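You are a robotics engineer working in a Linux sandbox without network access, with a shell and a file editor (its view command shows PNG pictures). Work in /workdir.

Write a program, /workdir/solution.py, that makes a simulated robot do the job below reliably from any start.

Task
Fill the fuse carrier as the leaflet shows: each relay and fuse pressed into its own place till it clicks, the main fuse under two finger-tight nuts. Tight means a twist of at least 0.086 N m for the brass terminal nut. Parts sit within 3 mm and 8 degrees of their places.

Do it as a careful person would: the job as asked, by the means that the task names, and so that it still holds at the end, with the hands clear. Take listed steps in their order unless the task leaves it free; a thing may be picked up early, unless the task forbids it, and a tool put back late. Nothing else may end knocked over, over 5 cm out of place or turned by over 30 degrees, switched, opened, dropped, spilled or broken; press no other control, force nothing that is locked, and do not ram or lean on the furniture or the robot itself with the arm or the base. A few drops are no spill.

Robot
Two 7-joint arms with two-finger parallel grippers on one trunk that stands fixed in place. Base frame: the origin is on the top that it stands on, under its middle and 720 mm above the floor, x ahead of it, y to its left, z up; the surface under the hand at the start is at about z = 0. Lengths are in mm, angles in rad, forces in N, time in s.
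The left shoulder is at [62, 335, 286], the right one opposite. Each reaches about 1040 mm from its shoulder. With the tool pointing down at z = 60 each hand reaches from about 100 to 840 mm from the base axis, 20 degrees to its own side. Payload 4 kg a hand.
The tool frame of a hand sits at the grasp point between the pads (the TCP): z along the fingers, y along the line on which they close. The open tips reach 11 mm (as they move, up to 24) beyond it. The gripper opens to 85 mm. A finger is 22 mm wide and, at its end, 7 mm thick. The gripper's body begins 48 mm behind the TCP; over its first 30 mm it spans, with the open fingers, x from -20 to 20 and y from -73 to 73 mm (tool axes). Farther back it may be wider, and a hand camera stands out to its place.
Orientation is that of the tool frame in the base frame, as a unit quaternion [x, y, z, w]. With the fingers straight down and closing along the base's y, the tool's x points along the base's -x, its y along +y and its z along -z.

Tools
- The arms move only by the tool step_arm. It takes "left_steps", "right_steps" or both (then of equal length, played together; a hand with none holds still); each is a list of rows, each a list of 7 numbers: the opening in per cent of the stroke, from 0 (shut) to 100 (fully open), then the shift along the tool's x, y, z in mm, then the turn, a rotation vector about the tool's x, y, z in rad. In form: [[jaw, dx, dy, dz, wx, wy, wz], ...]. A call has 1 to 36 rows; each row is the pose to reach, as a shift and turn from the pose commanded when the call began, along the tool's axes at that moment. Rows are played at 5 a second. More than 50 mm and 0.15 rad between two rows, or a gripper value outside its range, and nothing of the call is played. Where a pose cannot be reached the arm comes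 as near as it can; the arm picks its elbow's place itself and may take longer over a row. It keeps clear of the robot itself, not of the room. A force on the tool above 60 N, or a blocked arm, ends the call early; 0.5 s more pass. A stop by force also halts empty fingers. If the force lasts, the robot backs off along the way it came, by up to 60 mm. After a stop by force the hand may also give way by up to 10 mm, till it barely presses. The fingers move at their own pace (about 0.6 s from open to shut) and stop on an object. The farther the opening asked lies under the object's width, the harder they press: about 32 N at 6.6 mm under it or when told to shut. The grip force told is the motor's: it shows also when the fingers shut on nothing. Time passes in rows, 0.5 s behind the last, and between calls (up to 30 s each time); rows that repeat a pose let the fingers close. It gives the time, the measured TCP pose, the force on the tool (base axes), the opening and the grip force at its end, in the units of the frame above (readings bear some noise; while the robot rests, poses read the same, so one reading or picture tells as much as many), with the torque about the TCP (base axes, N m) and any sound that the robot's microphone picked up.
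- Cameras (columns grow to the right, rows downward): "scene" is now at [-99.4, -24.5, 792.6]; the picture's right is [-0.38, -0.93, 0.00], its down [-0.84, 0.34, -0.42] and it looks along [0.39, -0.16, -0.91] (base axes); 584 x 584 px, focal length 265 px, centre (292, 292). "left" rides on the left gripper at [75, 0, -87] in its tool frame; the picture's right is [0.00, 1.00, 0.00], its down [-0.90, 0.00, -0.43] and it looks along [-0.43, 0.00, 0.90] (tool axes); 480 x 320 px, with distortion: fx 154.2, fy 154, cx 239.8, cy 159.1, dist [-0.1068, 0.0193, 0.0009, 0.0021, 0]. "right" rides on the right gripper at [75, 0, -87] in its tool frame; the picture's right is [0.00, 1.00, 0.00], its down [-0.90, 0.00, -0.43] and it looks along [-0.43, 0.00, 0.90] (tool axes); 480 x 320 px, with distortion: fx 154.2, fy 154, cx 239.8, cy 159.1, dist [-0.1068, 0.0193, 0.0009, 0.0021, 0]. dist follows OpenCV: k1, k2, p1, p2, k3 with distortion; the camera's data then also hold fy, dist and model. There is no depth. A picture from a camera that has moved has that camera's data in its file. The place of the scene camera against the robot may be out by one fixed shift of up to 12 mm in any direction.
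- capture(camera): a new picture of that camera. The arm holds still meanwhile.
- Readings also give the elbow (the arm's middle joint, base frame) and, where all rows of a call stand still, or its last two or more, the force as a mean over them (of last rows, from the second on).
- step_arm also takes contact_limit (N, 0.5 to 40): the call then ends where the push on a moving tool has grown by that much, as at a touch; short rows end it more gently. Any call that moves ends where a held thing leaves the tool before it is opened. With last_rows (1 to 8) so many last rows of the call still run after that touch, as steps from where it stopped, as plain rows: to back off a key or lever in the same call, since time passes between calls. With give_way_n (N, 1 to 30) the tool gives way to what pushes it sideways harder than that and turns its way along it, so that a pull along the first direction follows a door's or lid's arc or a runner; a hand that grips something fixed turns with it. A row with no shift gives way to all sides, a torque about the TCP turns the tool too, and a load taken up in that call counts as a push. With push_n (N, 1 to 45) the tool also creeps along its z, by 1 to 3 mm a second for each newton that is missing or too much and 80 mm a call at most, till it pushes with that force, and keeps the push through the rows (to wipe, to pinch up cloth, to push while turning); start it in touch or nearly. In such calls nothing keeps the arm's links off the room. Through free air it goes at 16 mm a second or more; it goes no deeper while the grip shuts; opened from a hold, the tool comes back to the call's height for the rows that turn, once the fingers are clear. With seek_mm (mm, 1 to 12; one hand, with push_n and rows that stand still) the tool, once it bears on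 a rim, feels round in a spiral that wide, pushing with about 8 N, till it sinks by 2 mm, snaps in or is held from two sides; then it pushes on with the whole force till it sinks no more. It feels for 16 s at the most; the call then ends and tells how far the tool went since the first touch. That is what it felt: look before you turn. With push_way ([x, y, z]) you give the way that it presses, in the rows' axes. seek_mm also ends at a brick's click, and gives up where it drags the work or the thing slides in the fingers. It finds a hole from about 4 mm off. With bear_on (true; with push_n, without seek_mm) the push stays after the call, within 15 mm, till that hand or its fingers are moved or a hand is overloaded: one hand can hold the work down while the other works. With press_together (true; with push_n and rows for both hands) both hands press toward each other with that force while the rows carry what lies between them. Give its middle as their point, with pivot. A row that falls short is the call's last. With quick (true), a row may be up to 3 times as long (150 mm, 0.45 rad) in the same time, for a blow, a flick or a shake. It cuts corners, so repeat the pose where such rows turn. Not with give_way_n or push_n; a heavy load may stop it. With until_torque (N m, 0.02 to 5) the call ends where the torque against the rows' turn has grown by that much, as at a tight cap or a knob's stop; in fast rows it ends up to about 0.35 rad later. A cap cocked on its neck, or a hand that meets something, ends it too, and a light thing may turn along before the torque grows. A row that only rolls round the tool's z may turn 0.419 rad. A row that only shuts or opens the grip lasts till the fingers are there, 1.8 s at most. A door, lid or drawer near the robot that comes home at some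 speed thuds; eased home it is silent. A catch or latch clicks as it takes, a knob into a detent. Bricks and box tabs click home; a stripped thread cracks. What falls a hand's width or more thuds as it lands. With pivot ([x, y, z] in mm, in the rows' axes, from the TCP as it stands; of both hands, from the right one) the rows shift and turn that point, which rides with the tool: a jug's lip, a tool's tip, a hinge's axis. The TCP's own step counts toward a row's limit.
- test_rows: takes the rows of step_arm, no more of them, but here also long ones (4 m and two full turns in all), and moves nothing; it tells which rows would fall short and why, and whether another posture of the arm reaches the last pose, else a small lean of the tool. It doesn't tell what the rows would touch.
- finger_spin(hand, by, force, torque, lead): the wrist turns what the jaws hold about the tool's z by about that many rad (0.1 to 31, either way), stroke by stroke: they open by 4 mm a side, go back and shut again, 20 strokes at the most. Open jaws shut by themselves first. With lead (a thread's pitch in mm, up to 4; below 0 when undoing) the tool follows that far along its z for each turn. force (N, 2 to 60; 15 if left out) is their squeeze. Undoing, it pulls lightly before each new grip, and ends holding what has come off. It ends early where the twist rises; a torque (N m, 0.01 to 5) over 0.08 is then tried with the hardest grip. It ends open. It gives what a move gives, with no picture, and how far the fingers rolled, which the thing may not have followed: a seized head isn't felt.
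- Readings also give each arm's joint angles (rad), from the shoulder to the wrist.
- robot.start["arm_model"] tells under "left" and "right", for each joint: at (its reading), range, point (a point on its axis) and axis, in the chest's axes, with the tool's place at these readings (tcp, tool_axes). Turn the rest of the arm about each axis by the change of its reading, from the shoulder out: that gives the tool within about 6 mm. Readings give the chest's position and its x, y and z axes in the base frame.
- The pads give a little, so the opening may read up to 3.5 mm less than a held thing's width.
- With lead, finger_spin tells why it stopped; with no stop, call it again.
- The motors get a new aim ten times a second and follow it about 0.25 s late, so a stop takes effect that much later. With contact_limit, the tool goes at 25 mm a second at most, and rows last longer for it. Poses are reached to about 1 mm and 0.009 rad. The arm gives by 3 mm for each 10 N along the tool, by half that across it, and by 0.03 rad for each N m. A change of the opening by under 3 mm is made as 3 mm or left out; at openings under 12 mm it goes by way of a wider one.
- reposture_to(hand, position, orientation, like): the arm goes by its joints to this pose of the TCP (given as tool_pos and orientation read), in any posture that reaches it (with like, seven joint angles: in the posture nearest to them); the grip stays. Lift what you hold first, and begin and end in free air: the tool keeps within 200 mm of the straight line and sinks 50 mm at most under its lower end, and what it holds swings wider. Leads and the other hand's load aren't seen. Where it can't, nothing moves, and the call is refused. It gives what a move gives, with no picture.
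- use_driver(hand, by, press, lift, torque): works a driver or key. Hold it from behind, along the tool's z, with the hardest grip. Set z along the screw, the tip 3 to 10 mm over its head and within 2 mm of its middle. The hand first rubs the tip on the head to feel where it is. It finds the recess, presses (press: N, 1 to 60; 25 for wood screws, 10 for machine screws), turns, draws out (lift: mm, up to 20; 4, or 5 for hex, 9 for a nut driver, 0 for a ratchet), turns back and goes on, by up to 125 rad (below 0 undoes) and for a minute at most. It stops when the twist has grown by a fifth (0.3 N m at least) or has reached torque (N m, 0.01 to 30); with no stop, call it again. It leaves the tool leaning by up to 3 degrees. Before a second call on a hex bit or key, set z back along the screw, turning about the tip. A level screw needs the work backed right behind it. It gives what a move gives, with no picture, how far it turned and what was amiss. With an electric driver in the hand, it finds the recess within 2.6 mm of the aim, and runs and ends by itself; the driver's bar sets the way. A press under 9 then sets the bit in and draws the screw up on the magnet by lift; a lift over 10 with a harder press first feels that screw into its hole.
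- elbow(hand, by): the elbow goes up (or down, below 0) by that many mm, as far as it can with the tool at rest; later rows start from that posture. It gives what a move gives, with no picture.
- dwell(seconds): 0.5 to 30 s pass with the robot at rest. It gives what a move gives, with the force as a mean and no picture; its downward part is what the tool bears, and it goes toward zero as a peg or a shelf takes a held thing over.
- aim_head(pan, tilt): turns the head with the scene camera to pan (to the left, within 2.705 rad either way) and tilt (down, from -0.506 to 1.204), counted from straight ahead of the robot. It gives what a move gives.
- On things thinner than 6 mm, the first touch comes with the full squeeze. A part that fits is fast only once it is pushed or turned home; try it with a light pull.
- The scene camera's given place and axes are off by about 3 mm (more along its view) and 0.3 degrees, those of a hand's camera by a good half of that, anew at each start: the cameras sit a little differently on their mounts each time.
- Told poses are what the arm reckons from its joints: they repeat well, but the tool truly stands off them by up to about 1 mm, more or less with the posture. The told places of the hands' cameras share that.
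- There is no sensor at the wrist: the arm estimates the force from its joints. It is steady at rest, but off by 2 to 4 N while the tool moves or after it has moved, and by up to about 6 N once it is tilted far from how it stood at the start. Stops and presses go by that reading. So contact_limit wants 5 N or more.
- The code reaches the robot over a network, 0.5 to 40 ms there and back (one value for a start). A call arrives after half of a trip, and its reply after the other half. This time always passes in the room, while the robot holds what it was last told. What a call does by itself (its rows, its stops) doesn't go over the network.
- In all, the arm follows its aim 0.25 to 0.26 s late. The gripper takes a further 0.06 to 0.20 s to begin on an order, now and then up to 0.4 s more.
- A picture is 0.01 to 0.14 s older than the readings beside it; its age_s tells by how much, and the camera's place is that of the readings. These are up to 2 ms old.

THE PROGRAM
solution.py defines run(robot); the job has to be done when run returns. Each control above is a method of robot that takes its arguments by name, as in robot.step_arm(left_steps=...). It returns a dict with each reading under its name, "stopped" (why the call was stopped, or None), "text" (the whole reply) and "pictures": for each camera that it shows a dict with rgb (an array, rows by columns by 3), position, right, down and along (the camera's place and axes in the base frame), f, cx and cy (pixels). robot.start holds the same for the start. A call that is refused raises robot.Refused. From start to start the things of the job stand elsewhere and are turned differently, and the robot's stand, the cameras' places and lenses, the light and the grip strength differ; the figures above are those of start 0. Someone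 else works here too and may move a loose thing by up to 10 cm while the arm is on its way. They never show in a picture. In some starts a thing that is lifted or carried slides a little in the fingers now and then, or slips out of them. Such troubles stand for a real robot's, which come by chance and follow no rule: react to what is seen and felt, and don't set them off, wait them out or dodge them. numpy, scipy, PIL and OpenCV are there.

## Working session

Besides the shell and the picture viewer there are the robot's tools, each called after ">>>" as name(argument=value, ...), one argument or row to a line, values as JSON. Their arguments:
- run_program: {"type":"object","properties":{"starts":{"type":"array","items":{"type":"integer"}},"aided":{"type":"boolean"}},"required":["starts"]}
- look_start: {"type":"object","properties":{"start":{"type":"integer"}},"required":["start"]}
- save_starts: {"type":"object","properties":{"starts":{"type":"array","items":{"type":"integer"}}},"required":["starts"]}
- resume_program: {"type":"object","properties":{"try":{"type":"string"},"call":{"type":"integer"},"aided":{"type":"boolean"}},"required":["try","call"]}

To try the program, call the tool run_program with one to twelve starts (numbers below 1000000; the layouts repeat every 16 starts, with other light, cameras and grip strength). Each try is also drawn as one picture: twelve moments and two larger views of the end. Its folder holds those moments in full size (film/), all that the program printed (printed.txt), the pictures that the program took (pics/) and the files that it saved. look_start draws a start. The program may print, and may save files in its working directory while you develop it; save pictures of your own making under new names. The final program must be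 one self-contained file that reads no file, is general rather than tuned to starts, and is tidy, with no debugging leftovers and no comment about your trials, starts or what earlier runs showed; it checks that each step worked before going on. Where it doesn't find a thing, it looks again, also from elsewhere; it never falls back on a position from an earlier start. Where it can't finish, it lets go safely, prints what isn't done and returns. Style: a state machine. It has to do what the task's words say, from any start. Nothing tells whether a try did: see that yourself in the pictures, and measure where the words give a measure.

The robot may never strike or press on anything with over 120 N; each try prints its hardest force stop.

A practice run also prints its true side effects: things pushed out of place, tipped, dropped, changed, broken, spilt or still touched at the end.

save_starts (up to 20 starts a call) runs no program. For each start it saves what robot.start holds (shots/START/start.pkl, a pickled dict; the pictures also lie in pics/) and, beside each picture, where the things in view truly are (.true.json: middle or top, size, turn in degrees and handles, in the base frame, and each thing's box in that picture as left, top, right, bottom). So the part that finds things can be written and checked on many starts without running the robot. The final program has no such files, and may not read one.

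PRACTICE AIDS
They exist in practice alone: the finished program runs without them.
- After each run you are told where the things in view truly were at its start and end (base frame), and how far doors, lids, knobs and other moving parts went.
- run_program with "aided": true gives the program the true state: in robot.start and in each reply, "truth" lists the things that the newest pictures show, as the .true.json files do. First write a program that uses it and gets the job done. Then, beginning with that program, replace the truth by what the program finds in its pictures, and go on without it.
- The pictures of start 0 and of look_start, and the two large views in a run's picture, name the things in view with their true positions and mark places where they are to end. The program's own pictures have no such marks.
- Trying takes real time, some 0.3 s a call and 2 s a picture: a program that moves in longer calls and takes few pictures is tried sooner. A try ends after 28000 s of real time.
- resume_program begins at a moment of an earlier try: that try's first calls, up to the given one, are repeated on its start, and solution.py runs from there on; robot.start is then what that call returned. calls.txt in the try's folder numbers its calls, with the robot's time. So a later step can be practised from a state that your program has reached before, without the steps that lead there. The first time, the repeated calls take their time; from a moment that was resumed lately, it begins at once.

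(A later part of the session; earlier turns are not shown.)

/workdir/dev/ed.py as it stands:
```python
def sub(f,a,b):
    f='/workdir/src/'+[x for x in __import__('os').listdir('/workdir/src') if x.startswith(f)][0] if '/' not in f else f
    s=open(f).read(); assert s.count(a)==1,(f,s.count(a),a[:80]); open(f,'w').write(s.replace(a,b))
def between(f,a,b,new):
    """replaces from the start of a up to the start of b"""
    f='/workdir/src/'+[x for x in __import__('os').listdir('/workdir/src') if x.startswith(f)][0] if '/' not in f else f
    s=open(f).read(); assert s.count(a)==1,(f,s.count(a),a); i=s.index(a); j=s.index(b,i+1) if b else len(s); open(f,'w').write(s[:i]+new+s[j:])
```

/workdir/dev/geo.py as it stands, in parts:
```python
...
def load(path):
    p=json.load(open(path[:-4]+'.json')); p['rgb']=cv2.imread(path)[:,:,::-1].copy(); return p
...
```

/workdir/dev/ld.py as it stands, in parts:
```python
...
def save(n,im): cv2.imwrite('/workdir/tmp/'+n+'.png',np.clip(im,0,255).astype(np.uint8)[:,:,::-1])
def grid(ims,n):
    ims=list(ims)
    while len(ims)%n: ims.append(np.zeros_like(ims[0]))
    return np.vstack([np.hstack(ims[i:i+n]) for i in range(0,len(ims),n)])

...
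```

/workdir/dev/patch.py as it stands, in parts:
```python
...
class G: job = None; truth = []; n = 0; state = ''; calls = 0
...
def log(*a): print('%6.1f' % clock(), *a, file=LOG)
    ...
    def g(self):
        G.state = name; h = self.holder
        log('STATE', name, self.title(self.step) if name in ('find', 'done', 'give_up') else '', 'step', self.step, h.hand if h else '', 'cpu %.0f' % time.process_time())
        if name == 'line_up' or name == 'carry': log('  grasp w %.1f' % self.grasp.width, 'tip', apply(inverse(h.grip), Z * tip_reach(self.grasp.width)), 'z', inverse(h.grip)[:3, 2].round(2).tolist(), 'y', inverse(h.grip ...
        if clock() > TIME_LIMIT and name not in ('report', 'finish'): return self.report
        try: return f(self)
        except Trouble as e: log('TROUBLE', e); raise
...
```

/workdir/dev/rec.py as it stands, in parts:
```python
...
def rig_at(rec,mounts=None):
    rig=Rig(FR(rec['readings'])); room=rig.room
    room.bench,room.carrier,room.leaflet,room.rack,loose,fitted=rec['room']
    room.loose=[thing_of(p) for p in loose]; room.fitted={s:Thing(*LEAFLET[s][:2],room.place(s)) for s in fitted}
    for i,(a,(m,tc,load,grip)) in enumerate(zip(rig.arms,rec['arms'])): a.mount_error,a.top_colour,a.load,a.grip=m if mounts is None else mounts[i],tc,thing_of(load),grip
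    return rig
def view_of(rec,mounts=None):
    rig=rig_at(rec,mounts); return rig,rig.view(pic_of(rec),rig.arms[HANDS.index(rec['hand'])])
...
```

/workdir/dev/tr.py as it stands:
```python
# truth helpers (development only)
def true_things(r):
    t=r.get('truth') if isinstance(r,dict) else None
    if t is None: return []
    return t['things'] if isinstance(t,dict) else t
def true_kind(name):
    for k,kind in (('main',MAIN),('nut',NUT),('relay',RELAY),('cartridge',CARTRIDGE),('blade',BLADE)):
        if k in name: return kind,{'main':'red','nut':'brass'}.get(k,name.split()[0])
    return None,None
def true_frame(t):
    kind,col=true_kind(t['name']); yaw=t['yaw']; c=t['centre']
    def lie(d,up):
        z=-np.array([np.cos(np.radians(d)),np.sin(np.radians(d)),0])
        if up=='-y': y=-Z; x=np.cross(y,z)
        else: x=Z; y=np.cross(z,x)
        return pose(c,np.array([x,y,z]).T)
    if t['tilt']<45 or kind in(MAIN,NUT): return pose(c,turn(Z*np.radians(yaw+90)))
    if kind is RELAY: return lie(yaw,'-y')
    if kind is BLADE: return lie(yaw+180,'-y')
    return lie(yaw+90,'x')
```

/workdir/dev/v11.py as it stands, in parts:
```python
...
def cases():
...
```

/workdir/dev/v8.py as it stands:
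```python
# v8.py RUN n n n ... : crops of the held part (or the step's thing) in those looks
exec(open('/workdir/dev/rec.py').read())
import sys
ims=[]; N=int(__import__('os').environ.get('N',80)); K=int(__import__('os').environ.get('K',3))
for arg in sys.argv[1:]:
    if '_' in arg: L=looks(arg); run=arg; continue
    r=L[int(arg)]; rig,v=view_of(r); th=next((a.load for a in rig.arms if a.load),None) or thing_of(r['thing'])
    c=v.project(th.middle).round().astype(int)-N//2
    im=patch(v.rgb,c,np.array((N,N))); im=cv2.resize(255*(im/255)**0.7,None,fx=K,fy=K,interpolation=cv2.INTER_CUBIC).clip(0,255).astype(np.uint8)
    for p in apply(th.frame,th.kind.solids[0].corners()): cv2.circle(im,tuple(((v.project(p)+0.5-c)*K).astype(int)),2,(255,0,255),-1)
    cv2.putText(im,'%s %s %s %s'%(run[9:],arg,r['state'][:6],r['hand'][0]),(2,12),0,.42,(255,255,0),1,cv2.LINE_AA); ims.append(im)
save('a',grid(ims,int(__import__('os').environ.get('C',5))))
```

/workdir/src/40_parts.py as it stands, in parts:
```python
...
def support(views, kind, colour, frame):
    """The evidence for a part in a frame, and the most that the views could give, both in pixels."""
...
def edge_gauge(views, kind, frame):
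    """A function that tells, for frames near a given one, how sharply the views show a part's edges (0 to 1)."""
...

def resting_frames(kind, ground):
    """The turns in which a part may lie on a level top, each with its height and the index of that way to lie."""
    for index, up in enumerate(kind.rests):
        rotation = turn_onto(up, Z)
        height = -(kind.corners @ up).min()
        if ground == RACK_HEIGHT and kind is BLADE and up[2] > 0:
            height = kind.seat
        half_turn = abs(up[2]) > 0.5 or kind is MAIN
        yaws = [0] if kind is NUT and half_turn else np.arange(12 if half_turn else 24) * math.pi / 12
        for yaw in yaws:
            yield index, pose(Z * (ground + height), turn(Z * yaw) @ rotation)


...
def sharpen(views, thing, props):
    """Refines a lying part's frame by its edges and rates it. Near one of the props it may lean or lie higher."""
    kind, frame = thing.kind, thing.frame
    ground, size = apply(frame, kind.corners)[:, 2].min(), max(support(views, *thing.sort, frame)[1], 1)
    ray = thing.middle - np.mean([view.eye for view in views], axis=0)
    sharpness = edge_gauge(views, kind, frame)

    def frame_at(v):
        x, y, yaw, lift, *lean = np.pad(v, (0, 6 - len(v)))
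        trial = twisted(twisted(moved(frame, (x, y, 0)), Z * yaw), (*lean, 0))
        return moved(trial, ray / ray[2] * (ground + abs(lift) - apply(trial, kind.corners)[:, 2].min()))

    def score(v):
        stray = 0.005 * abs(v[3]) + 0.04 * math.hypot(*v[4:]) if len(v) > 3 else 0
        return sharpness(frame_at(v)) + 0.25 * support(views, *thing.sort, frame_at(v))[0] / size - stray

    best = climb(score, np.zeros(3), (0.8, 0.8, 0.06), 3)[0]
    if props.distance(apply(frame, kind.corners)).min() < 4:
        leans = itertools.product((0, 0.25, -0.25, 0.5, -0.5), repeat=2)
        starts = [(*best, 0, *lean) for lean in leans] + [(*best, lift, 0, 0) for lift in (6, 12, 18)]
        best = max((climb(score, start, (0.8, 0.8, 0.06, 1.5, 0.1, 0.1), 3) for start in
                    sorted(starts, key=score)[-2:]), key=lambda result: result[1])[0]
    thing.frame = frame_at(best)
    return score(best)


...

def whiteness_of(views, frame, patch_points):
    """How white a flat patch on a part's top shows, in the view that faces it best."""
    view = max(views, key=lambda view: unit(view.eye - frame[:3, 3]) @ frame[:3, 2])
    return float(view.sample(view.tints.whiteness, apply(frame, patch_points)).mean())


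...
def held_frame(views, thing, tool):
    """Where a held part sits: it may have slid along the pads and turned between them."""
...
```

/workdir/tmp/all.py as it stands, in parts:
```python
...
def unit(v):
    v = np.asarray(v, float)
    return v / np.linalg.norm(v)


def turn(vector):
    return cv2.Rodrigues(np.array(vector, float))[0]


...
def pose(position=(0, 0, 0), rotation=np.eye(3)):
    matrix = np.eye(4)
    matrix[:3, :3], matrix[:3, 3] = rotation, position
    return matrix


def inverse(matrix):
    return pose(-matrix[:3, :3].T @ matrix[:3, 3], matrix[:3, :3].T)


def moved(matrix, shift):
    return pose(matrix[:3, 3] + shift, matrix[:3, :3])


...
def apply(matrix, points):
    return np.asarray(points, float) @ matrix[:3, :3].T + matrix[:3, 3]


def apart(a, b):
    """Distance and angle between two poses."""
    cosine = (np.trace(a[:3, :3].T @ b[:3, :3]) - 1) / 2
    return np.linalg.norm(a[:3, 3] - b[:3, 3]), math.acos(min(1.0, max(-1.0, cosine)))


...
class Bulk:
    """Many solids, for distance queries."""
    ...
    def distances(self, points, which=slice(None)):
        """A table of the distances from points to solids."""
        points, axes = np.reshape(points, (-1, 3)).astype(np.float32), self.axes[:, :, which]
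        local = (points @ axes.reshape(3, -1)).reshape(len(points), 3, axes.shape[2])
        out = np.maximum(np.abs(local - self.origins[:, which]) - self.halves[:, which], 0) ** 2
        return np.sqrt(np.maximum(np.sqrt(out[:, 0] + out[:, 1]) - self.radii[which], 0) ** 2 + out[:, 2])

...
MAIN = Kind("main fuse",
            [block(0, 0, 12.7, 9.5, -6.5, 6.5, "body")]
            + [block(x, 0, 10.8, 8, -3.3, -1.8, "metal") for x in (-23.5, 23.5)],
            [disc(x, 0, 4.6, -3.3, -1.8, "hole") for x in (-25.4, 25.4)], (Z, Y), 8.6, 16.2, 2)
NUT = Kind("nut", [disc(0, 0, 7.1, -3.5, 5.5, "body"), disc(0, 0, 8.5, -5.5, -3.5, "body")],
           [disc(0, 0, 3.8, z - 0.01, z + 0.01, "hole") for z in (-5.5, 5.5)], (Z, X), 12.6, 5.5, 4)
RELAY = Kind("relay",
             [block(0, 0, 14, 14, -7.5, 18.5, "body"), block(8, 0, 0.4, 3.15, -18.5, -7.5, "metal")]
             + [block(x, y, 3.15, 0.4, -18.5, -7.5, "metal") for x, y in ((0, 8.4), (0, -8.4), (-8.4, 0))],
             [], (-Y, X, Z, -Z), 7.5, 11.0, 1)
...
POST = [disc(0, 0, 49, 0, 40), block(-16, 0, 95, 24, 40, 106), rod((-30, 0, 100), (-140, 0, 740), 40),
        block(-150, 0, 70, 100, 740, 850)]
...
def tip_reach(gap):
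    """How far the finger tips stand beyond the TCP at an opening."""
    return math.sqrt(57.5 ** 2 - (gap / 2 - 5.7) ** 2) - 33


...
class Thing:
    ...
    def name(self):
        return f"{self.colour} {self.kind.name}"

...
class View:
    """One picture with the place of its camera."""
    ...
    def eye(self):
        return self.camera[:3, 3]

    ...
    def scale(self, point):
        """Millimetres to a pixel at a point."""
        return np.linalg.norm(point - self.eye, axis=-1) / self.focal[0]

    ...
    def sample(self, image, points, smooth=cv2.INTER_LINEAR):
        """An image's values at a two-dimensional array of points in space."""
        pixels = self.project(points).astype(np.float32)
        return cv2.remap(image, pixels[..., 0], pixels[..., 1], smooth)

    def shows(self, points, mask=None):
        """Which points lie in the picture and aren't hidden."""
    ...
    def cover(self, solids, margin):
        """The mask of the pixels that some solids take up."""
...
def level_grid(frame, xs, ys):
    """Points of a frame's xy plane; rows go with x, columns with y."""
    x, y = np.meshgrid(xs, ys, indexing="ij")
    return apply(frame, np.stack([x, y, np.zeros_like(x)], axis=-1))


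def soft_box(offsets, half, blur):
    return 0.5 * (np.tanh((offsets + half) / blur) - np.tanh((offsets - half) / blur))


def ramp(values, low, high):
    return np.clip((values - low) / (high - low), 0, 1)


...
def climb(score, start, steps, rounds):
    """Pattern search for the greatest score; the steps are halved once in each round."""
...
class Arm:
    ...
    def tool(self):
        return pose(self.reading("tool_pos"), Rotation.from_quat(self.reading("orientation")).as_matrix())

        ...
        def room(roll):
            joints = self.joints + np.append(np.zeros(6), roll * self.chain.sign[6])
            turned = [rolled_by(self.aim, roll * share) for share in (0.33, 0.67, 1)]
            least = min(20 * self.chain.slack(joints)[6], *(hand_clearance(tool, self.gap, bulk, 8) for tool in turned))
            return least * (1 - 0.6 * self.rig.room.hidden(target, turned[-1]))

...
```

```bash
cd /workdir; cat dev/ed.py; python3 - <<'E'
exec(open('dev/ed.py').read())
s=open('src/40_parts.py').read()
i=s.index('def whiteness_of(')
s=s[:i]+'''def held_frame(views, thing, tool, gap):
    """Where a held part sits. It is taken to be where it was, unless the views clearly show otherwise.

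    It may lie another way round, or have slid and swung between the pads. One view can't tell a slide along its ray.
    """
    size = thing.kind.high - thing.kind.low
    turns = [frame for frame in turns_of(thing) if abs(np.abs(tool[:3, 1] @ frame[:3, :3]) @ size - gap) < 1]
    frame = best_turn(views, thing, turns) if turns and thing.kind not in (MAIN, NUT) else thing.frame
    rating, pivot = gauge(views, thing, frame), apply(tool, Z * (tip_reach(gap) - 5))
    ways = tool[:3, ::2].T if len(views) > 1 else np.array([unit(np.cross(tool[:3, 1], thing.middle - views[0].eye))])

    def frame_at(v):
        swing = turn(tool[:3, 1] * v[0] / 25)
        return pose(pivot + swing @ (frame[:3, 3] - pivot) + np.array(v[1:]) @ ways, swing @ frame[:3, :3])

    def score(v):
        return rating(frame_at(v)) - HW[0] * np.linalg.norm(v)

    steps = np.ones(len(ways) + 1)
    starts = sorted(itertools.product((0, -5, 5, -10, 10), *[(0, -2.5, 2.5, -5, 5)] * len(ways)), key=score)[-3:]
    best, top = max((climb(score, start, steps, 3) for start in starts), key=lambda result: result[1])
    unmoved = max(map(score, itertools.product((0, -0.8, 0.8), repeat=len(steps))))
    HW[2]=(top-unmoved,unmoved,best)
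    return frame_at(best) if top > unmoved + HW[1] else frame
HW=[0.003,0.03,0]
'''
open('src/40_parts.py','w').write(s)
sub('40','''def resting_frames(kind, ground):''','''def print_match(views, frame):
    """How surely the views show the stripe and the lettering on a relay's top, from -1 to 1."""
    top = frame @ pose(Z * RELAY.high[2])
    points = level_grid(top, np.arange(-14.5, 15), np.arange(-14.5, 15))
    x, y = np.mgrid[-12.5:13, -12.5:13]
    pale = soft_box(x + 8.8, 2.5, 1) * soft_box(y, 11.3, 1) + 0.6 * soft_box(x - 3, 3.3, 1) * soft_box(y, 9, 1)
    votes = [0.0]
    for view in views:
        seen = view.shows(points)
        sight = ramp(unit(view.eye - top[:3, 3]) @ top[:3, 2] / view.scale(top[:3, 3]), 0.15, 0.5) * ramp(seen.mean(), 0.4, 0.8)
        if sight > 0:
            white = view.sample(view.tints.whiteness, points)
            match = cv2.matchTemplate(np.where(seen, white, np.median(white[seen])), pale.astype(np.float32),
                                      cv2.TM_CCOEFF_NORMED)
            votes.append(sight * (2 * ramp(match.max(), 0.35, 0.75) - 1))
    return sum(votes) / len(views)


def gauge(views, thing, frame):
    """A function that rates frames near a given one by a part's edges and colours."""
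    sharpness, size = edge_gauge(views, thing.kind, frame), max(support(views, *thing.sort, thing.frame)[1], 1)
    return lambda trial: sharpness(trial) + 0.25 * support(views, *thing.sort, trial)[0] / size


def turns_of(thing):
    """The frames in which a part's body takes up about the same room as now; the present one comes first."""
    core, size = pose((thing.kind.low + thing.kind.high) / 2), thing.kind.high - thing.kind.low
    rotations = sorted(Rotation.create_group("O").as_matrix().round(), key=np.trace, reverse=True)
    return [thing.frame @ core @ pose(rotation=rotation) @ inverse(core) for rotation in rotations
            if np.abs(np.abs(rotation) @ size - size).max() < 2.5]


def best_turn(views, thing, frames):
    """Of frames that fit a part's body alike, the one that pins, cap and print bear out; in doubt the first."""
    def rate(frame):
        keeps_way = frame[:3, 2] @ frames[0][:3, 2] > 0.9
        printed = print_match(views, frame) if thing.kind is RELAY else 0
        return gauge(views, thing, frame)(frame) + 0.25 * printed + 0.02 * keeps_way + 0.02 * (frame is frames[0])

    return max(frames, key=rate)


def resting_frames(kind, ground):''')
sub('40','''    ground, size = apply(frame, kind.corners)[:, 2].min(), max(support(views, *thing.sort, frame)[1], 1)
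    ray = thing.middle - np.mean([view.eye for view in views], axis=0)
    sharpness = edge_gauge(views, kind, frame)
''','''    ground, rating = apply(frame, kind.corners)[:, 2].min(), gauge(views, thing, frame)
    ray = thing.middle - np.mean([view.eye for view in views], axis=0)
''')
sub('40','''        return sharpness(frame_at(v)) + 0.25 * support(views, *thing.sort, frame_at(v))[0] / size - stray

    best = climb(score, np.zeros(3)''','''        return rating(frame_at(v)) - stray

    best = climb(score, np.zeros(3)''')
E
cat > dev/v12.py <<'E'
# gains of the held fit: unmoved versus simulated slides; changes of turn
exec(open('/workdir/dev/v11.py').read().split("FIT=held")[0])
def one(c):
    sit,recs,i,t=c; rig=rig_at(recs[0],recs[0]['mounts']); arm=rig.arms[i]; th=arm.load; tool=arm.tool
    views=[view_of(r,r['mounts'])[1] for r in recs]; p=th.frame.copy(); out=[]
    for sh in ((0,0,0),(-2.5,0,-2.5),(3.5,0,0),(0,0,-4)):
        HW[1]=-9; th.frame=moved(p,tool[:3,:3]@sh); e0=(th.middle-t['centre'])@tool[:3,:3]; f=held_frame(views,th,tool,arm.gap)
        out.append((e0,(f[:3,3]-t['centre'])@tool[:3,:3],HW[2][0],HW[2][1],apart(f,p)[1],np.degrees(np.arccos(f[2,2]))-t['tilt'],np.degrees(np.arccos(p[2,2]))-t['tilt']))
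    return sit,th.kind.name[:5],recs[0]['run'][9:],recs[0]['n'],out
if __name__=='__main__':
    from multiprocessing import Pool
    res=Pool(2).map(one,[c for c in cases() if c[0] in ('before','after','line')])
    pickle.dump(res,open('/workdir/tmp/res.pkl','wb'))
E
cat > dev/v13.py <<'E'
import pickle,numpy as np,collections
np.set_printoptions(precision=1,suppress=True,linewidth=200)
res=pickle.load(open('/workdir/tmp/res.pkl','rb')); g=collections.defaultdict(list)
for sit,k,run,n,o in res:
    if o[0][4]>1: print('TURNED',sit,k,run,n,'e0',o[0][0],'e',o[0][1],'by %.0f tilt err %.0f -> %.0f'%(np.degrees(o[0][4]),o[0][6],o[0][5]))
    elif np.linalg.norm(o[0][0])<2.2 and abs(o[0][6])<4: g['line' if sit=='line' else 'two',k].append(o)
for key in sorted(g):
    o=g[key]; q=lambda a,p,f='%.3f':'/'.join(f%x for x in np.percentile(a,p))
    print(*key,len(o),'fit0',q([x[0][3] for x in o],(0,10,50),'%.2f'),'gain0',q([x[0][2] for x in o],(50,90,100)),*['| g %s ex %s'%(q([x[j][2] for x in o],(15,50)),q([abs(x[j][1][0]) for x in o],(50,90),'%.1f')) for j in (1,2,3)])
E
time OMP_NUM_THREADS=1 python3 dev/v12.py; python3 dev/v13.py
```

```text
def sub(f,a,b):
    f='/workdir/src/'+[x for x in __import__('os').listdir('/workdir/src') if x.startswith(f)][0] if '/' not in f else f
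    s=open(f).read(); assert s.count(a)==1,(f,s.count(a),a[:80]); open(f,'w').write(s.replace(a,b))
def between(f,a,b,new):
    """replaces from the start of a up to the start of b"""
    f='/workdir/src/'+[x for x in __import__('os').listdir('/workdir/src') if x.startswith(f)][0] if '/' not in f else f
    s=open(f).read(); assert s.count(a)==1,(f,s.count(a),a); i=s.index(a); j=s.index(b,i+1) if b else len(s); open(f,'w').write(s[:i]+new+s[j:])
TURNED after relay 17 23 e0 [0.3 0.3 0.8] e [-0.1  0.3 -4.7] by 90 tilt err -1 -> -1
TURNED after relay 17 31 e0 [0.6 0.  1.3] e [-2.8  0.   2.1] by 180 tilt err 1 -> 2
TURNED after relay 17 38 e0 [ 0.3 -0.   0. ] e [-0.6 -0.  -3.5] by 90 tilt err -2 -> -2
TURNED after relay 17 55 e0 [-0.1  0.4  1.4] e [-1.2  0.4  0.1] by 180 tilt err 2 -> 2
TURNED line relay 17 57 e0 [-1.9 -0.6 -0.8] e [-2.1 -0.6 -1. ] by 90 tilt err -3 -> -2
TURNED line relay 17 74 e0 [1.2 0.4 0.3] e [ 0.6  0.4 -0.6] by 91 tilt err 0 -> 15
TURNED after relay 17 87 e0 [0.1 0.5 0.8] e [-0.8  0.5 -3.3] by 180 tilt err 3 -> 2
TURNED before relay 17 221 e0 [-0.7 -0.6  0.3] e [-0.2 -0.6 -0.2] by 90 tilt err 0 -> 0
TURNED before relay 18 30 e0 [-11.5  -0.2   1.5] e [ 0.4 -0.2  0.6] by 180 tilt err -169 -> -2
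TURNED before relay 20 32 e0 [-1.2  0.3 -0.9] e [-0.8  0.3  1.8] by 90 tilt err 0 -> 4
TURNED before relay 20 61 e0 [-4.1  0.3  5.1] e [0.4 0.3 0.1] by 119 tilt err -88 -> -2
TURNED before relay 20 63 e0 [-3.4  0.   4.6] e [ 0.7  0.  -0.3] by 119 tilt err -49 -> -1
TURNED before relay 20 65 e0 [-4.3  0.1  4.3] e [ 0.2  0.1 -0.3] by 88 tilt err -50 -> -1
TURNED before relay 20 67 e0 [-4.9  0.1  4.7] e [ 0.5  0.1 -0.1] by 180 tilt err -60 -> -1
TURNED before relay 20 69 e0 [-4.3 -0.   4.1] e [-0.5 -0.  -0.3] by 118 tilt err -56 -> -1
TURNED before relay 20 71 e0 [-7.   0.1  7.8] e [-0.8  0.1  0.6] by 87 tilt err -55 -> -2
TURNED before relay 20 73 e0 [-4.9 -0.2  5.2] e [ 0.1 -0.2 -0.8] by 90 tilt err -40 -> -0
TURNED before relay 20 75 e0 [-4.3 -0.1  5. ] e [ 1.3 -0.1 -0.5] by 118 tilt err -83 -> -2
TURNED before relay 20 77 e0 [-1.4 -0.3  3.6] e [ 0.3 -0.3 -0.3] by 180 tilt err -82 -> -0
TURNED before relay 20 79 e0 [-2.2 -0.2  2.7] e [ 1.  -0.2 -1.2] by 180 tilt err -85 -> -1
TURNED before relay 20 81 e0 [-3.1 -0.   4.1] e [ 2.  -0.  -1.2] by 180 tilt err -72 -> -1
TURNED before relay 20 83 e0 [-2.   0.3  3.6] e [ 1.2  0.3 -0.8] by 180 tilt err -86 -> -1
TURNED before relay 20 176 e0 [-5.2  0.2  4.8] e [-0.8  0.2 -1.2] by 120 tilt err -88 -> -0
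TURNED before relay 20 178 e0 [-0.8 -0.3  3. ] e [-0.1 -0.3 -0.3] by 88 tilt err -89 -> -1
TURNED before relay 20 180 e0 [-4.5  0.7  3.6] e [ 0.4  0.7 -1.2] by 119 tilt err -86 -> 0
TURNED before relay 20 182 e0 [-4.1 -0.7  3.6] e [ 0.2 -0.7 -1.2] by 118 tilt err -87 -> -1
TURNED before relay 20 184 e0 [-4.7  0.2  3.7] e [ 0.3  0.2 -0.5] by 89 tilt err -84 -> -0
TURNED before relay 20 186 e0 [-3.7  0.4  3.4] e [-0.7  0.4 -1.6] by 120 tilt err -87 -> 0
TURNED before relay 20 188 e0 [-4.5  0.   3.8] e [-0.2  0.  -1.1] by 88 tilt err -89 -> -1
TURNED before relay 20 190 e0 [-5.  -0.1  4.3] e [ 0.2 -0.1 -1.2] by 91 tilt err -71 -> 1
TURNED before relay 20 192 e0 [-3.8 -0.5  3.3] e [ 0.4 -0.4 -1.2] by 87 tilt err -84 -> -2
TURNED before relay 20 194 e0 [-4.5 -0.2  3.2] e [ 0.1 -0.2 -1.1] by 88 tilt err -72 -> 0
TURNED before relay 20 196 e0 [-3.7  0.4  3.2] e [ 0.3  0.4 -2.1] by 180 tilt err -74 -> 1
TURNED before relay 20 198 e0 [-4.7 -0.   4.4] e [ 0.2 -0.1 -0.8] by 88 tilt err -71 -> -1
TURNED before relay 20 200 e0 [-4.1 -0.3  3.6] e [-0.5 -0.3 -0.7] by 119 tilt err -84 -> -2
TURNED before relay 21 40 e0 [-1.  -0.6  0.5] e [-0.5 -0.6 -0.4] by 90 tilt err -0 -> -0
TURNED line relay 21 44 e0 [-1.3 -0.2 -4.7] e [ 2.5 -0.2 -2.3] by 180 tilt err -2 -> 5
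TURNED after relay 22 34 e0 [-0.5 -0.2 -0.4] e [  0.7  -0.2 -16.7] by 178 tilt err 1 -> 61
TURNED line relay 22 38 e0 [ 0.1 -0.2  0.3] e [-0.1 -0.2  0.2] by 180 tilt err 0 -> 1
TURNED line relay 22 188 e0 [ 0.2 -0.1  0.4] e [ 5.7 -0.1 -5.1] by 180 tilt err 0 -> 90
TURNED line relay 22 206 e0 [-1.5  0.2 -0. ] e [-1.2  0.2  0.3] by 180 tilt err -1 -> 2
line blade 27 fit0 0.49/0.54/0.66 gain0 0.005/0.016/0.028 | g 0.102/0.144 ex 0.6/1.3 | g 0.079/0.122 ex 0.8/1.3 | g 0.017/0.068 ex 1.2/2.0
line cartr 15 fit0 0.50/0.54/0.68 gain0 0.008/0.046/0.054 | g 0.049/0.120 ex 0.5/1.5 | g 0.030/0.085 ex 1.0/3.1 | g 0.006/0.024 ex 1.1/1.7
line main  5 fit0 0.57/0.58/0.62 gain0 0.003/0.004/0.005 | g 0.090/0.118 ex 0.9/1.2 | g 0.019/0.076 ex 1.3/1.8 | g 0.012/0.019 ex 0.8/2.0
line nut 12 fit0 0.41/0.47/0.63 gain0 0.009/0.052/0.070 | g 0.038/0.142 ex 0.3/1.0 | g 0.105/0.170 ex 1.0/1.6 | g 0.006/0.065 ex 1.3/2.1
line relay 19 fit0 0.31/0.39/0.53 gain0 0.021/0.062/0.154 | g 0.083/0.132 ex 1.1/5.0 | g 0.026/0.080 ex 2.2/3.8 | g 0.010/0.047 ex 2.3/4.0
two blade 67 fit0 0.47/0.60/0.73 gain0 0.002/0.007/0.028 | g 0.069/0.115 ex 0.7/1.5 | g 0.042/0.082 ex 0.6/1.3 | g 0.060/0.106 ex 0.7/1.6
two cartr 31 fit0 0.37/0.61/0.71 gain0 0.004/0.011/0.050 | g 0.030/0.117 ex 0.8/1.2 | g 0.067/0.103 ex 0.6/1.0 | g 0.029/0.069 ex 0.5/1.0
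two relay 39 fit0 0.43/0.52/0.61 gain0 0.005/0.016/0.071 | g 0.035/0.088 ex 0.7/1.4 | g 0.054/0.108 ex 0.6/1.5 | g 0.016/0.071 ex 0.7/1.4
real	1m27.517s
user	2m49.340s
sys	0m0.877s
```

```bash
cd /workdir; N=100 K=2 C=7 python3 dev/v8.py 017_start17 23 24 31 32 38 39 55 56 57 74 87 88 017_start21 42 43 44 017_start22 34 35 188 206 017_start20 32 33; cat > dev/v14.py <<'E'
exec(open('/workdir/dev/v11.py').read().split("FIT=held")[0])
for sit,recs,i,t in cases():
    if '%s:%d'%(recs[0]['run'][9:],recs[0]['n']) in sys.argv[1:]:
        rig=rig_at(recs[0],recs[0]['mounts']); arm=rig.arms[i]; th=arm.load; tool=arm.tool; views=[view_of(r,r['mounts'])[1] for r in recs]
        size=th.kind.high-th.kind.low; turns=[f for f in turns_of(th) if abs(np.abs(tool[:3,1]@f[:3,:3])@size-arm.gap)<1]
        rows=[(gauge(views,th,f)(f),[round(float(print_match([v],f)),2) for v in views],round(np.degrees(apart(f,th.frame)[1])),round(f[:3,2]@th.frame[:3,2])) for f in turns]
        print(recs[0]['run'][9:],recs[0]['n'],len(turns),*['%.2f %s %d z%d;'%r for r in [rows[0]]+sorted(rows,key=lambda r:-r[0]-.25*np.mean(r[1]))[:3]])
E
python3 dev/v14.py 17:23 17:31 17:38 17:55 17:57 17:74 17:87 21:44 22:34 22:188 22:206 20:32
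```

```text
17 23 16 0.40 [0.0, 0.0] 0 z1; 0.44 [0.0, 0.0] 180 z-1; 0.44 [0.0, 0.0] 180 z-1; 0.44 [0.0, 0.0] 180 z-1;
17 31 16 0.49 [-1.0, 0.0] 0 z1; 0.49 [0.68, 0.0] 180 z1; 0.45 [0.0, 0.0] 180 z-1; 0.45 [0.0, 0.0] 180 z-1;
17 38 16 0.49 [-0.1, 0.0] 0 z1; 0.53 [0.08, 0.0] 90 z1; 0.52 [-0.1, 0.0] 90 z1; 0.48 [0.0, 0.0] 180 z-1;
17 55 16 0.56 [0.12, 0.0] 0 z1; 0.56 [0.6, 0.0] 180 z1; 0.56 [0.12, 0.0] 0 z1; 0.54 [0.0, 0.0] 180 z-1;
17 57 16 0.45 [-1.0] 0 z1; 0.43 [1.0] 90 z1; 0.38 [0.0] 180 z-1; 0.37 [0.0] 180 z-1;
17 74 16 0.36 [-1.0] 0 z1; 0.36 [1.0] 90 z1; 0.37 [0.0] 180 z-1; 0.36 [0.0] 180 z-1;
17 87 16 0.53 [0.04, 0.0] 0 z1; 0.55 [0.93, 0.0] 180 z1; 0.53 [0.04, 0.0] 0 z1; 0.50 [0.0, 0.0] 180 z-1;
20 32 16 0.32 [0.0, -0.75] 0 z1; 0.34 [0.0, 1.0] 90 z1; 0.30 [0.0, 0.0] 120 z0; 0.30 [0.0, 0.0] 90 z0;
21 44 16 0.41 [-1.0] 0 z1; 0.43 [0.76] 180 z0; 0.42 [0.78] 180 z1; 0.41 [0.0] 180 z-1;
22 34 16 0.46 [-1.0, 0.0] 0 z1; 0.43 [0.0, 0.0] 180 z-1; 0.42 [0.0, 0.0] 180 z-1; 0.42 [0.0, 0.0] 180 z-1;
22 188 16 0.29 [-1.0] 0 z1; 0.28 [0.0] 180 z0; 0.28 [0.0] 90 z0; 0.28 [0.0] 120 z0;
22 206 16 0.43 [-1.0] 0 z1; 0.43 [0.48] 180 z1; 0.39 [0.01] 120 z0; 0.38 [0.0] 180 z-1;
```

View /workdir/tmp/a.png

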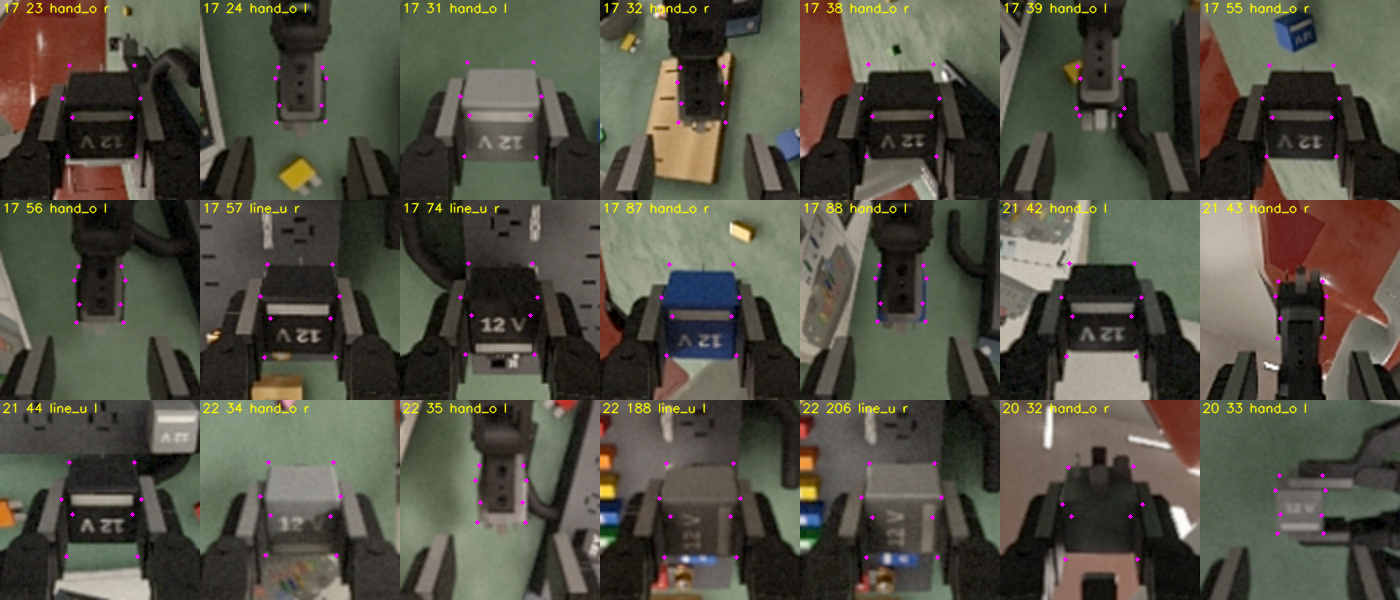

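```bash
cd /workdir; cat > dev/v15.py <<'E'
exec(open('/workdir/dev/v11.py').read().split("FIT=held")[0])
ims=[];sides=[]
for sit,recs,i,t in cases():
    if '%s:%d'%(recs[0]['run'][9:],recs[0]['n']) in sys.argv[1:]:
        rig=rig_at(recs[0],recs[0]['mounts']); arm=rig.arms[i]; th=arm.load; tool=arm.tool; views=[view_of(r,r['mounts'])[1] for r in recs]; v=views[0]; f=th.frame
        g=level_grid(f@pose(Z*18.5),np.arange(18,-18,-.25),np.arange(18,-18,-.25))
        im=(255*(v.sample(v.rgb,g,cv2.INTER_CUBIC).clip(0,255)/255)**.7).astype(np.uint8); im[~v.shows(g)]//=np.uint8([1,1,4]); cv2.rectangle(im,(16,16),(128,128),(255,0,255)); ims.append(im)
        for v in views:
            e=apply(inverse(f),v.eye)*(1,1,0); n=np.round(e/np.abs(e).max()*0.51); u=np.cross(Z,n)
            zz,uu=np.meshgrid(np.arange(22,-23,-.25),np.arange(-18,18,.25),indexing='ij'); g=apply(f,14*n+zz[...,None]*Z+uu[...,None]*u)
            im=(255*(v.sample(v.rgb,g,cv2.INTER_CUBIC).clip(0,255)/255)**.7).astype(np.uint8); cv2.rectangle(im,(16,14),(128,118),(255,0,255)); sides.append(im)
n=len(ims); save('a',np.vstack([grid(ims,n),grid(sides,n)]))
E
python3 dev/v15.py 17:23 17:31 17:38 17:55 17:87 21:44 22:34 22:188 22:206
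```

```text
(no output)
```

View /workdir/tmp/a.png

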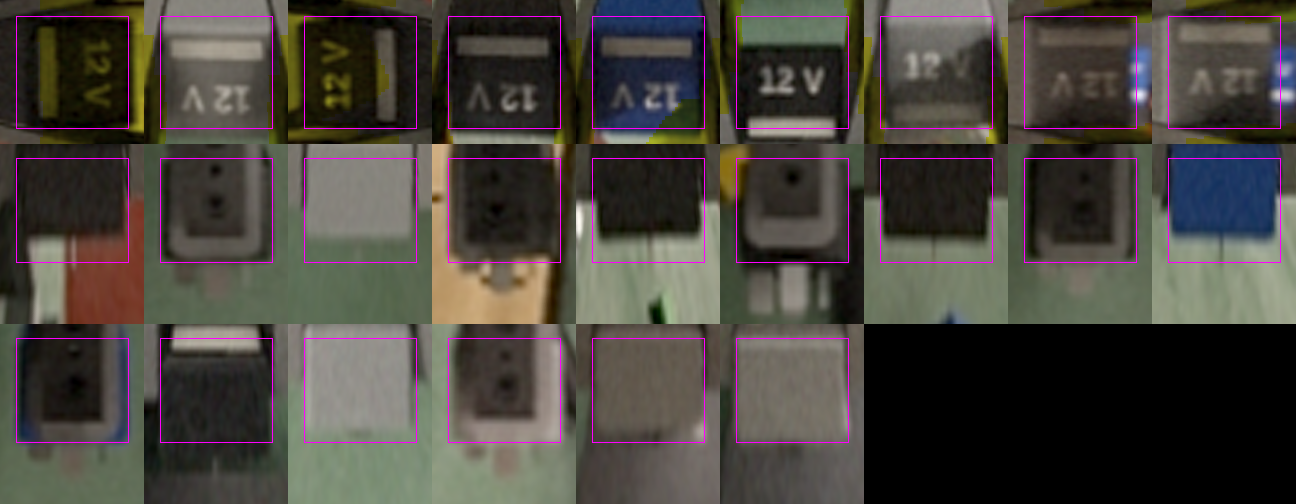

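```bash
cd /workdir; for s in 16 17 18 20 21 22 23 24; do echo $s $(grep -m2 "carrier \[" runs/017_start$s/log.txt | sed -E 's/.*carrier (\[[^]]*\]).*mount/\1/; s/ +/ /g'); done; sed -n '/^def openings_in/,$p' src/35_furniture.py; python3 - <<'E'
import pickle,numpy as np,collections
np.set_printoptions(precision=1,suppress=True,linewidth=200)
exec(open('/workdir/dev/rec.py').read())
pairs,held=pickle.load(open('/workdir/tmp/set.pkl','rb')); hand={(r[0]['run'][9:],r[0]['n']):r[0]['hand'] for r in held}
res=pickle.load(open('/workdir/tmp/res.pkl','rb')); g=collections.defaultdict(list)
for sit,k,run,n,o in res:
    if sit=='line' and np.linalg.norm(o[0][1])<5: g[run,hand[run,n]].append(o[0][1]@(0.83,0,0.56))
for k in sorted(g): print(k,np.array(g[k]))
E
```

```text
16 [30, 32, 32] [1. 1.3 1.3] [-0.3 0.1 0. ] [] [33, 33, 33] [ 1.3 -1.3 1.5] [-0. 0. -0.] []
17 [33, 33, 33] [-0.4 1.1 1.6] [0. 0.1 0. ] [] [32, 33, 32] [ 1.6 -1.1 -2.9] [-0.1 0.1 0. ] []
18 [29, 32, 32] [-0.2 -0.2 -3.7] [-0.2 -0. 0. ] [] [33, 33, 32] [-0.5 0.5 0.7] [-0. 0. 0.] []
20 [32, 33, 33] [ 1.7 -0.7 -2.3] [-0.2 0. -0. ] [] [33, 33, 33] [-0.3 0.9 -0. ] [-0. 0. 0.] []
21 [33, 33, 33] [ 0.6 0.6 -0.8] [-0.2 0.1 0. ] [] [32, 32, 33] [-0.7 0.9 0.3] [-0. -0. -0.] []
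22 [33, 33, 33] [0.6 0.4 0.6] [-0.1 0.3 0.1] [] [33, 33, 33] [-0. 1.6 -0. ] [-0.2 -0.1 -0. ] []
23 [30, 32, 32] [ 0.4 -0.6 -0.9] [-0.2 0.1 0. ] [] [33, 33, 31] [ 0.7 0.3 -1.1] [-0.2 0.3 0.1] []
24 [33, 33, 32] [ 1.1 0.6 -4.5] [-0. 0.3 0. ] [] [31, 32, 31] [-0.4 1.1 -0.5] [-0.2 0. 0. ] []
def openings_in(view, carrier, reach):
    """The carrier's openings that a near picture shows, as points on the carrier and their pixels.

    The whole pattern is matched first, up to reach from where it is expected, then each opening on its own.
    """
    grey = view.rgb.mean(axis=2)
    x, y = np.arange(-62, 62.1), np.arange(-80, 135.1)
    pattern = sum(np.outer(soft_box(x - ox, hx, 1), soft_box(y - oy, hy, 1)) for ox, oy, hx, hy in OPENINGS[3:])
    pattern = (pattern - cv2.GaussianBlur(pattern, (0, 0), 4)).astype(np.float32)

    def score_map(grid):
        flat = view.sample(grey, grid) + 4
        darkness = 1 - flat / (cv2.medianBlur(flat.clip(0, 255).astype(np.uint8), 15) + 1.0)
        return cv2.matchTemplate((ramp(darkness, 0.1, 0.6) * view.shows(grid)).astype(np.float32), pattern, cv2.TM_CCORR)

    if reach:
        frames = [twisted(carrier, Z * yaw) for yaw in np.radians(np.arange(-4.5, 4.6, 1.5))]
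        carrier = best_match(frames, np.arange(x[0] - reach, x[-1] + reach), np.arange(y[0] - reach, y[-1] + reach),
                             x, y, score_map)[1]
    points, pixels, step, play = [], [], 0.25, 14
    for ox, oy, hx, hy in OPENINGS:
        x, y = (np.arange(-half - 2.25, half + 2.26, step) for half in (hx, hy))
        x, y = x - x.mean(), y - y.mean()
        centre = carrier @ pose((ox, oy, 0))
        if view.scale(centre[:3, 3]) > 1.9 or not view.shows(level_grid(centre, x[[0, -1]], y[[0, -1]])).all():
            continue
        template = (1 - np.outer(soft_box(x, hx, 1), soft_box(y, hy, 1))).astype(np.float32)
        xs, ys = (v[0] + step * np.arange(-play, len(v) + play) for v in (x, y))
        match = cv2.matchTemplate(view.sample(grey, level_grid(centre, xs, ys), cv2.INTER_CUBIC), template,
                                  cv2.TM_CCOEFF_NORMED)
        peak = np.array(np.unravel_index(match.argmax(), match.shape))
        if match.max() > 0.82 and peak.min() > 0 and peak.max() < 2 * play:
            shift = step * (np.array(ndimage.center_of_mass(np.maximum(match - match.max() + 0.02, 0))) - play)
            points.append((ox, oy, 0))
            pixels.append(view.project(apply(centre, [*shift, 0])))
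    return np.array(points).reshape(-1, 3), np.array(pixels).reshape(-1, 2)


def nudged(frame, twist):
    return frame @ pose(twist[:3], turn(twist[3:]))


def fit_carrier(views, sightings, carrier, carrier_play, mount_play):
    """Fits the carrier's frame and a correction of the camera's place to the openings seen.

    The plays say how far each of the six shifts and turns may be off.
    """
    plays = np.concatenate([carrier_play, mount_play])

    def misfit(values):
        twist = values * plays
        frame, error = nudged(carrier, twist[:6]), nudged(np.eye(4), twist[6:])
        errors = [(view.project(apply(frame, points), view.camera @ error) - pixels).ravel() / 0.25
                  for view, (points, pixels) in zip(views, sightings)]
        return np.concatenate(errors + [values])

    twist = least_squares(misfit, np.zeros(12), loss="soft_l1").x * plays
    return nudged(carrier, twist[:6]), nudged(np.eye(4), twist[6:])


('16', 'left') [-0.1 -0.2 -0.3 -0.1 -0.4 -0.4 -0.5  0.1 -0.5  0.1  0.3 -0.2]
('16', 'right') [-1.3  0.2  0.3 -0.1 -0.5]
('17', 'left') [-0.5 -0.4 -0.7]
('17', 'right') [ 1.9 -0.1 -1.   1.1  0.8 -2.3  0.2  1.3 -1.4 -1.8  0.1 -1.3 -1.6 -0.9 -1.3 -1.6 -1.9]
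('18', 'left') [-0.6  0.   0.4 -0.6 -1.1  0.9 -0.8 -1.  -0.5 -0. ]
('18', 'right') [-2.  -0.6 -1.3 -0.8 -1.2]
('20', 'left') [2.3 0.6]
('20', 'right') [-0.   0.2 -1.1  0.3]
('21', 'left') [-0.6 -0.8 -1.1  0.7 -0.1  0.7 -1.1 -0.1 -0.8 -0.4  4.9]
('21', 'right') [-1.1 -0.9  0.7]
('22', 'left') [-1.3 -0.   0.4 -1.4  0.  -1.5  0.4 -0.2 -0.4 -1.2 -0.  -1.3 -1.5]
('22', 'right') [-1.  -1.  -0.7 -0.9]
```

```bash
cd /workdir; python3 - <<'E'
exec(open('dev/ed.py').read())
between('45','''        view = View(picture, owner.mount_error if owner else np.eye(4))
        behind = []''','''        if owner:
            view.expect''','''        view, behind = View(picture, owner.mount_error if owner else np.eye(4)), []
        load = next((arm.load for arm in self.arms if arm.load), None)
        bulky = POST[:3] + self.room.columns
        for arm in self.arms:
            solids = arm.solids()
            links, hand = (solids[:2], solids[4:-4]) if arm is owner else (solids[:4], solids[4:])
            if arm.load:
                side = apply(inverse(arm.tool), view.eye)[1]
                behind = [finger for finger, sign in zip(hand[:6], (-1, 1) * 3) if sign * side < arm.gap / 2]
            if arm is owner or arm.load:
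                view.free &= 1 - view.cover([solid for solid in hand if solid not in behind], 0.5)
            bulky = bulky + links + ([] if arm is owner or arm.load else hand)
        if load:
            beside = Bulk(bulky).distances(np.linspace(view.eye, load.middle, 12)[:-1]).min(axis=0) > 18
            behind += itertools.compress(bulky, beside)
        view.free &= 1 - view.cover([solid for solid in bulky if solid not in behind], 3)
''')
E
cat > dev/v16.py <<'E'
exec(open('/workdir/dev/v11.py').read().split("FIT=held")[0])
rng=np.arange(-18.5,19); data=[]
for sit,recs,i,t in cases():
    if recs[0]['arms'][i][2][0]!='relay' or sit=='line2': continue
    rig=rig_at(recs[0],recs[0]['mounts']); arm=rig.arms[i]; th=arm.load; tool=arm.tool; views=[view_of(r,r['mounts'])[1] for r in recs]
    size=th.kind.high-th.kind.low; turns=[f for f in turns_of(th) if abs(np.abs(tool[:3,1]@f[:3,:3])@size-arm.gap)<1]
    rows=[]
    for k,f in enumerate(turns):
        top=f@pose(Z*18.5); pts=level_grid(top,rng,rng)
        for j,v in enumerate(views):
            s=unit(v.eye-top[:3,3])@top[:3,2]/v.scale(top[:3,3]); seen=v.shows(pts)
            if s>0.15 and seen[6:-6,6:-6].mean()>0.5: rows.append((k,j,s,v.sample(v.tints.whiteness,pts),seen,round(f[:3,2]@th.frame[:3,2])))
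    data.append((sit,recs[0]['run'][9:],recs[0]['n'],th.colour,rows))
pickle.dump(data,open('/workdir/tmp/print.pkl','wb'))
E
python3 dev/v16.py; cat > dev/v17.py <<'E'
exec(open('/workdir/dev/ld.py').read())
data=pickle.load(open('/workdir/tmp/print.pkl','rb'))
def mk(h,txt,hp):
    x,y=np.mgrid[-h:h+.5,-h:h+.5]
    pale=soft_box(x+8.8,2.5,1.2)*soft_box(y,11.3,1.2)+txt*soft_box(x-3,3.3,1.2)*soft_box(y,9,1.2)
    return pale.astype(np.float32)
def ncc(white,seen,pale,hp,mode):
    w=np.log(cv2.GaussianBlur(np.where(seen,white,np.median(white[seen])),(0,0),0.8)+0.05)
    if mode==1: w=cv2.morphologyEx(w,cv2.MORPH_TOPHAT,np.ones((hp,hp),np.uint8))
    if mode==2:
        w=cv2.morphologyEx(w,cv2.MORPH_TOPHAT,np.ones((hp,1),np.uint8))
    if mode==3:
        w=np.sqrt(cv2.morphologyEx(w,cv2.MORPH_TOPHAT,np.ones((hp,1),np.uint8))+0.02)
    return cv2.matchTemplate(w,pale,cv2.TM_CCOEFF_NORMED).max()
for h,txt,hp,mode in ((12.5,.5,0,0),(12.5,.5,11,1),(12.5,.5,11,2),(12.5,.5,9,2),(12.5,.7,11,3),(13.5,.5,11,2),(13.5,.7,11,3),(13.5,.7,9,3)):
    pale=mk(h,txt,hp); B=[];S=[];bad=[]
    for sit,run,n,col,rows in data:
        sc=sorted(((ncc(r[3],r[4],pale,hp,mode),r[0]) for r in rows),reverse=True)
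        if not sc: continue
        second=next(s for s,k in sc if k!=sc[0][1]); B.append(sc[0][0]); S.append(second)
        if sc[0][0]<0.75 or second>sc[0][0]-.12: bad.append('%s:%d %.2f/%.2f'%(run,n,sc[0][0],second))
    print(h,txt,hp,mode,np.percentile(B,(5,15,50)).round(2).tolist(),np.percentile(S,(50,90,100)).round(2).tolist(),len(bad),*bad[:9])
E
python3 dev/v17.py
```

```text
12.5 0.5 0 0 [0.57, 0.6, 0.82] [0.6, 0.71, 0.77] 46 16:66 0.80/0.71 17:23 0.74/0.68 17:25 0.84/0.76 17:40 0.84/0.74 17:55 0.65/0.65 17:87 0.73/0.64 17:225 0.65/0.60 18:30 0.69/0.68 18:36 0.70/0.42
12.5 0.5 11 1 [0.51, 0.63, 0.81] [0.54, 0.73, 0.8] 48 16:38 0.60/0.60 16:40 0.65/0.55 16:49 0.61/0.60 16:51 0.67/0.64 16:64 0.85/0.73 17:31 0.67/0.67 17:33 0.65/0.63 17:225 0.73/0.59 18:19 0.83/0.73
12.5 0.5 11 2 [0.55, 0.63, 0.81] [0.54, 0.73, 0.81] 47 16:38 0.60/0.59 16:40 0.67/0.57 16:49 0.62/0.60 16:51 0.72/0.69 17:31 0.72/0.63 17:33 0.70/0.68 17:74 0.74/0.54 17:225 0.75/0.65 18:19 0.82/0.76
12.5 0.5 9 2 [0.58, 0.66, 0.85] [0.56, 0.71, 0.82] 40 16:38 0.67/0.66 16:40 0.68/0.61 16:49 0.73/0.60 16:51 0.74/0.69 17:31 0.75/0.65 17:33 0.72/0.69 18:21 0.71/0.70 18:23 0.64/0.49 18:30 0.63/0.52
12.5 0.7 11 3 [0.55, 0.64, 0.83] [0.6, 0.71, 0.78] 43 16:40 0.76/0.65 16:49 0.70/0.60 17:23 0.77/0.67 18:23 0.71/0.55 18:30 0.58/0.49 18:36 0.65/0.53 18:38 0.60/0.54 18:41 0.88/0.77 18:43 0.67/0.54
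13.5 0.5 11 2 [0.51, 0.63, 0.8] [0.53, 0.72, 0.81] 46 16:38 0.62/0.51 16:40 0.69/0.59 16:49 0.61/0.54 16:51 0.71/0.64 17:23 0.67/0.57 17:31 0.70/0.58 17:33 0.67/0.59 17:74 0.74/0.53 18:21 0.67/0.64
13.5 0.7 11 3 [0.53, 0.62, 0.82] [0.56, 0.7, 0.76] 46 16:40 0.76/0.68 16:49 0.61/0.59 17:23 0.68/0.67 17:38 0.78/0.67 17:55 0.70/0.59 17:87 0.75/0.67 18:23 0.72/0.54 18:30 0.58/0.42 18:36 0.66/0.46
13.5 0.7 9 3 [0.57, 0.65, 0.84] [0.6, 0.73, 0.78] 40 16:40 0.79/0.69 16:49 0.69/0.61 17:23 0.78/0.67 18:30 0.58/0.43 18:36 0.71/0.46 18:38 0.60/0.56 18:43 0.69/0.50 18:45 0.72/0.48 20:54 0.74/0.64
```

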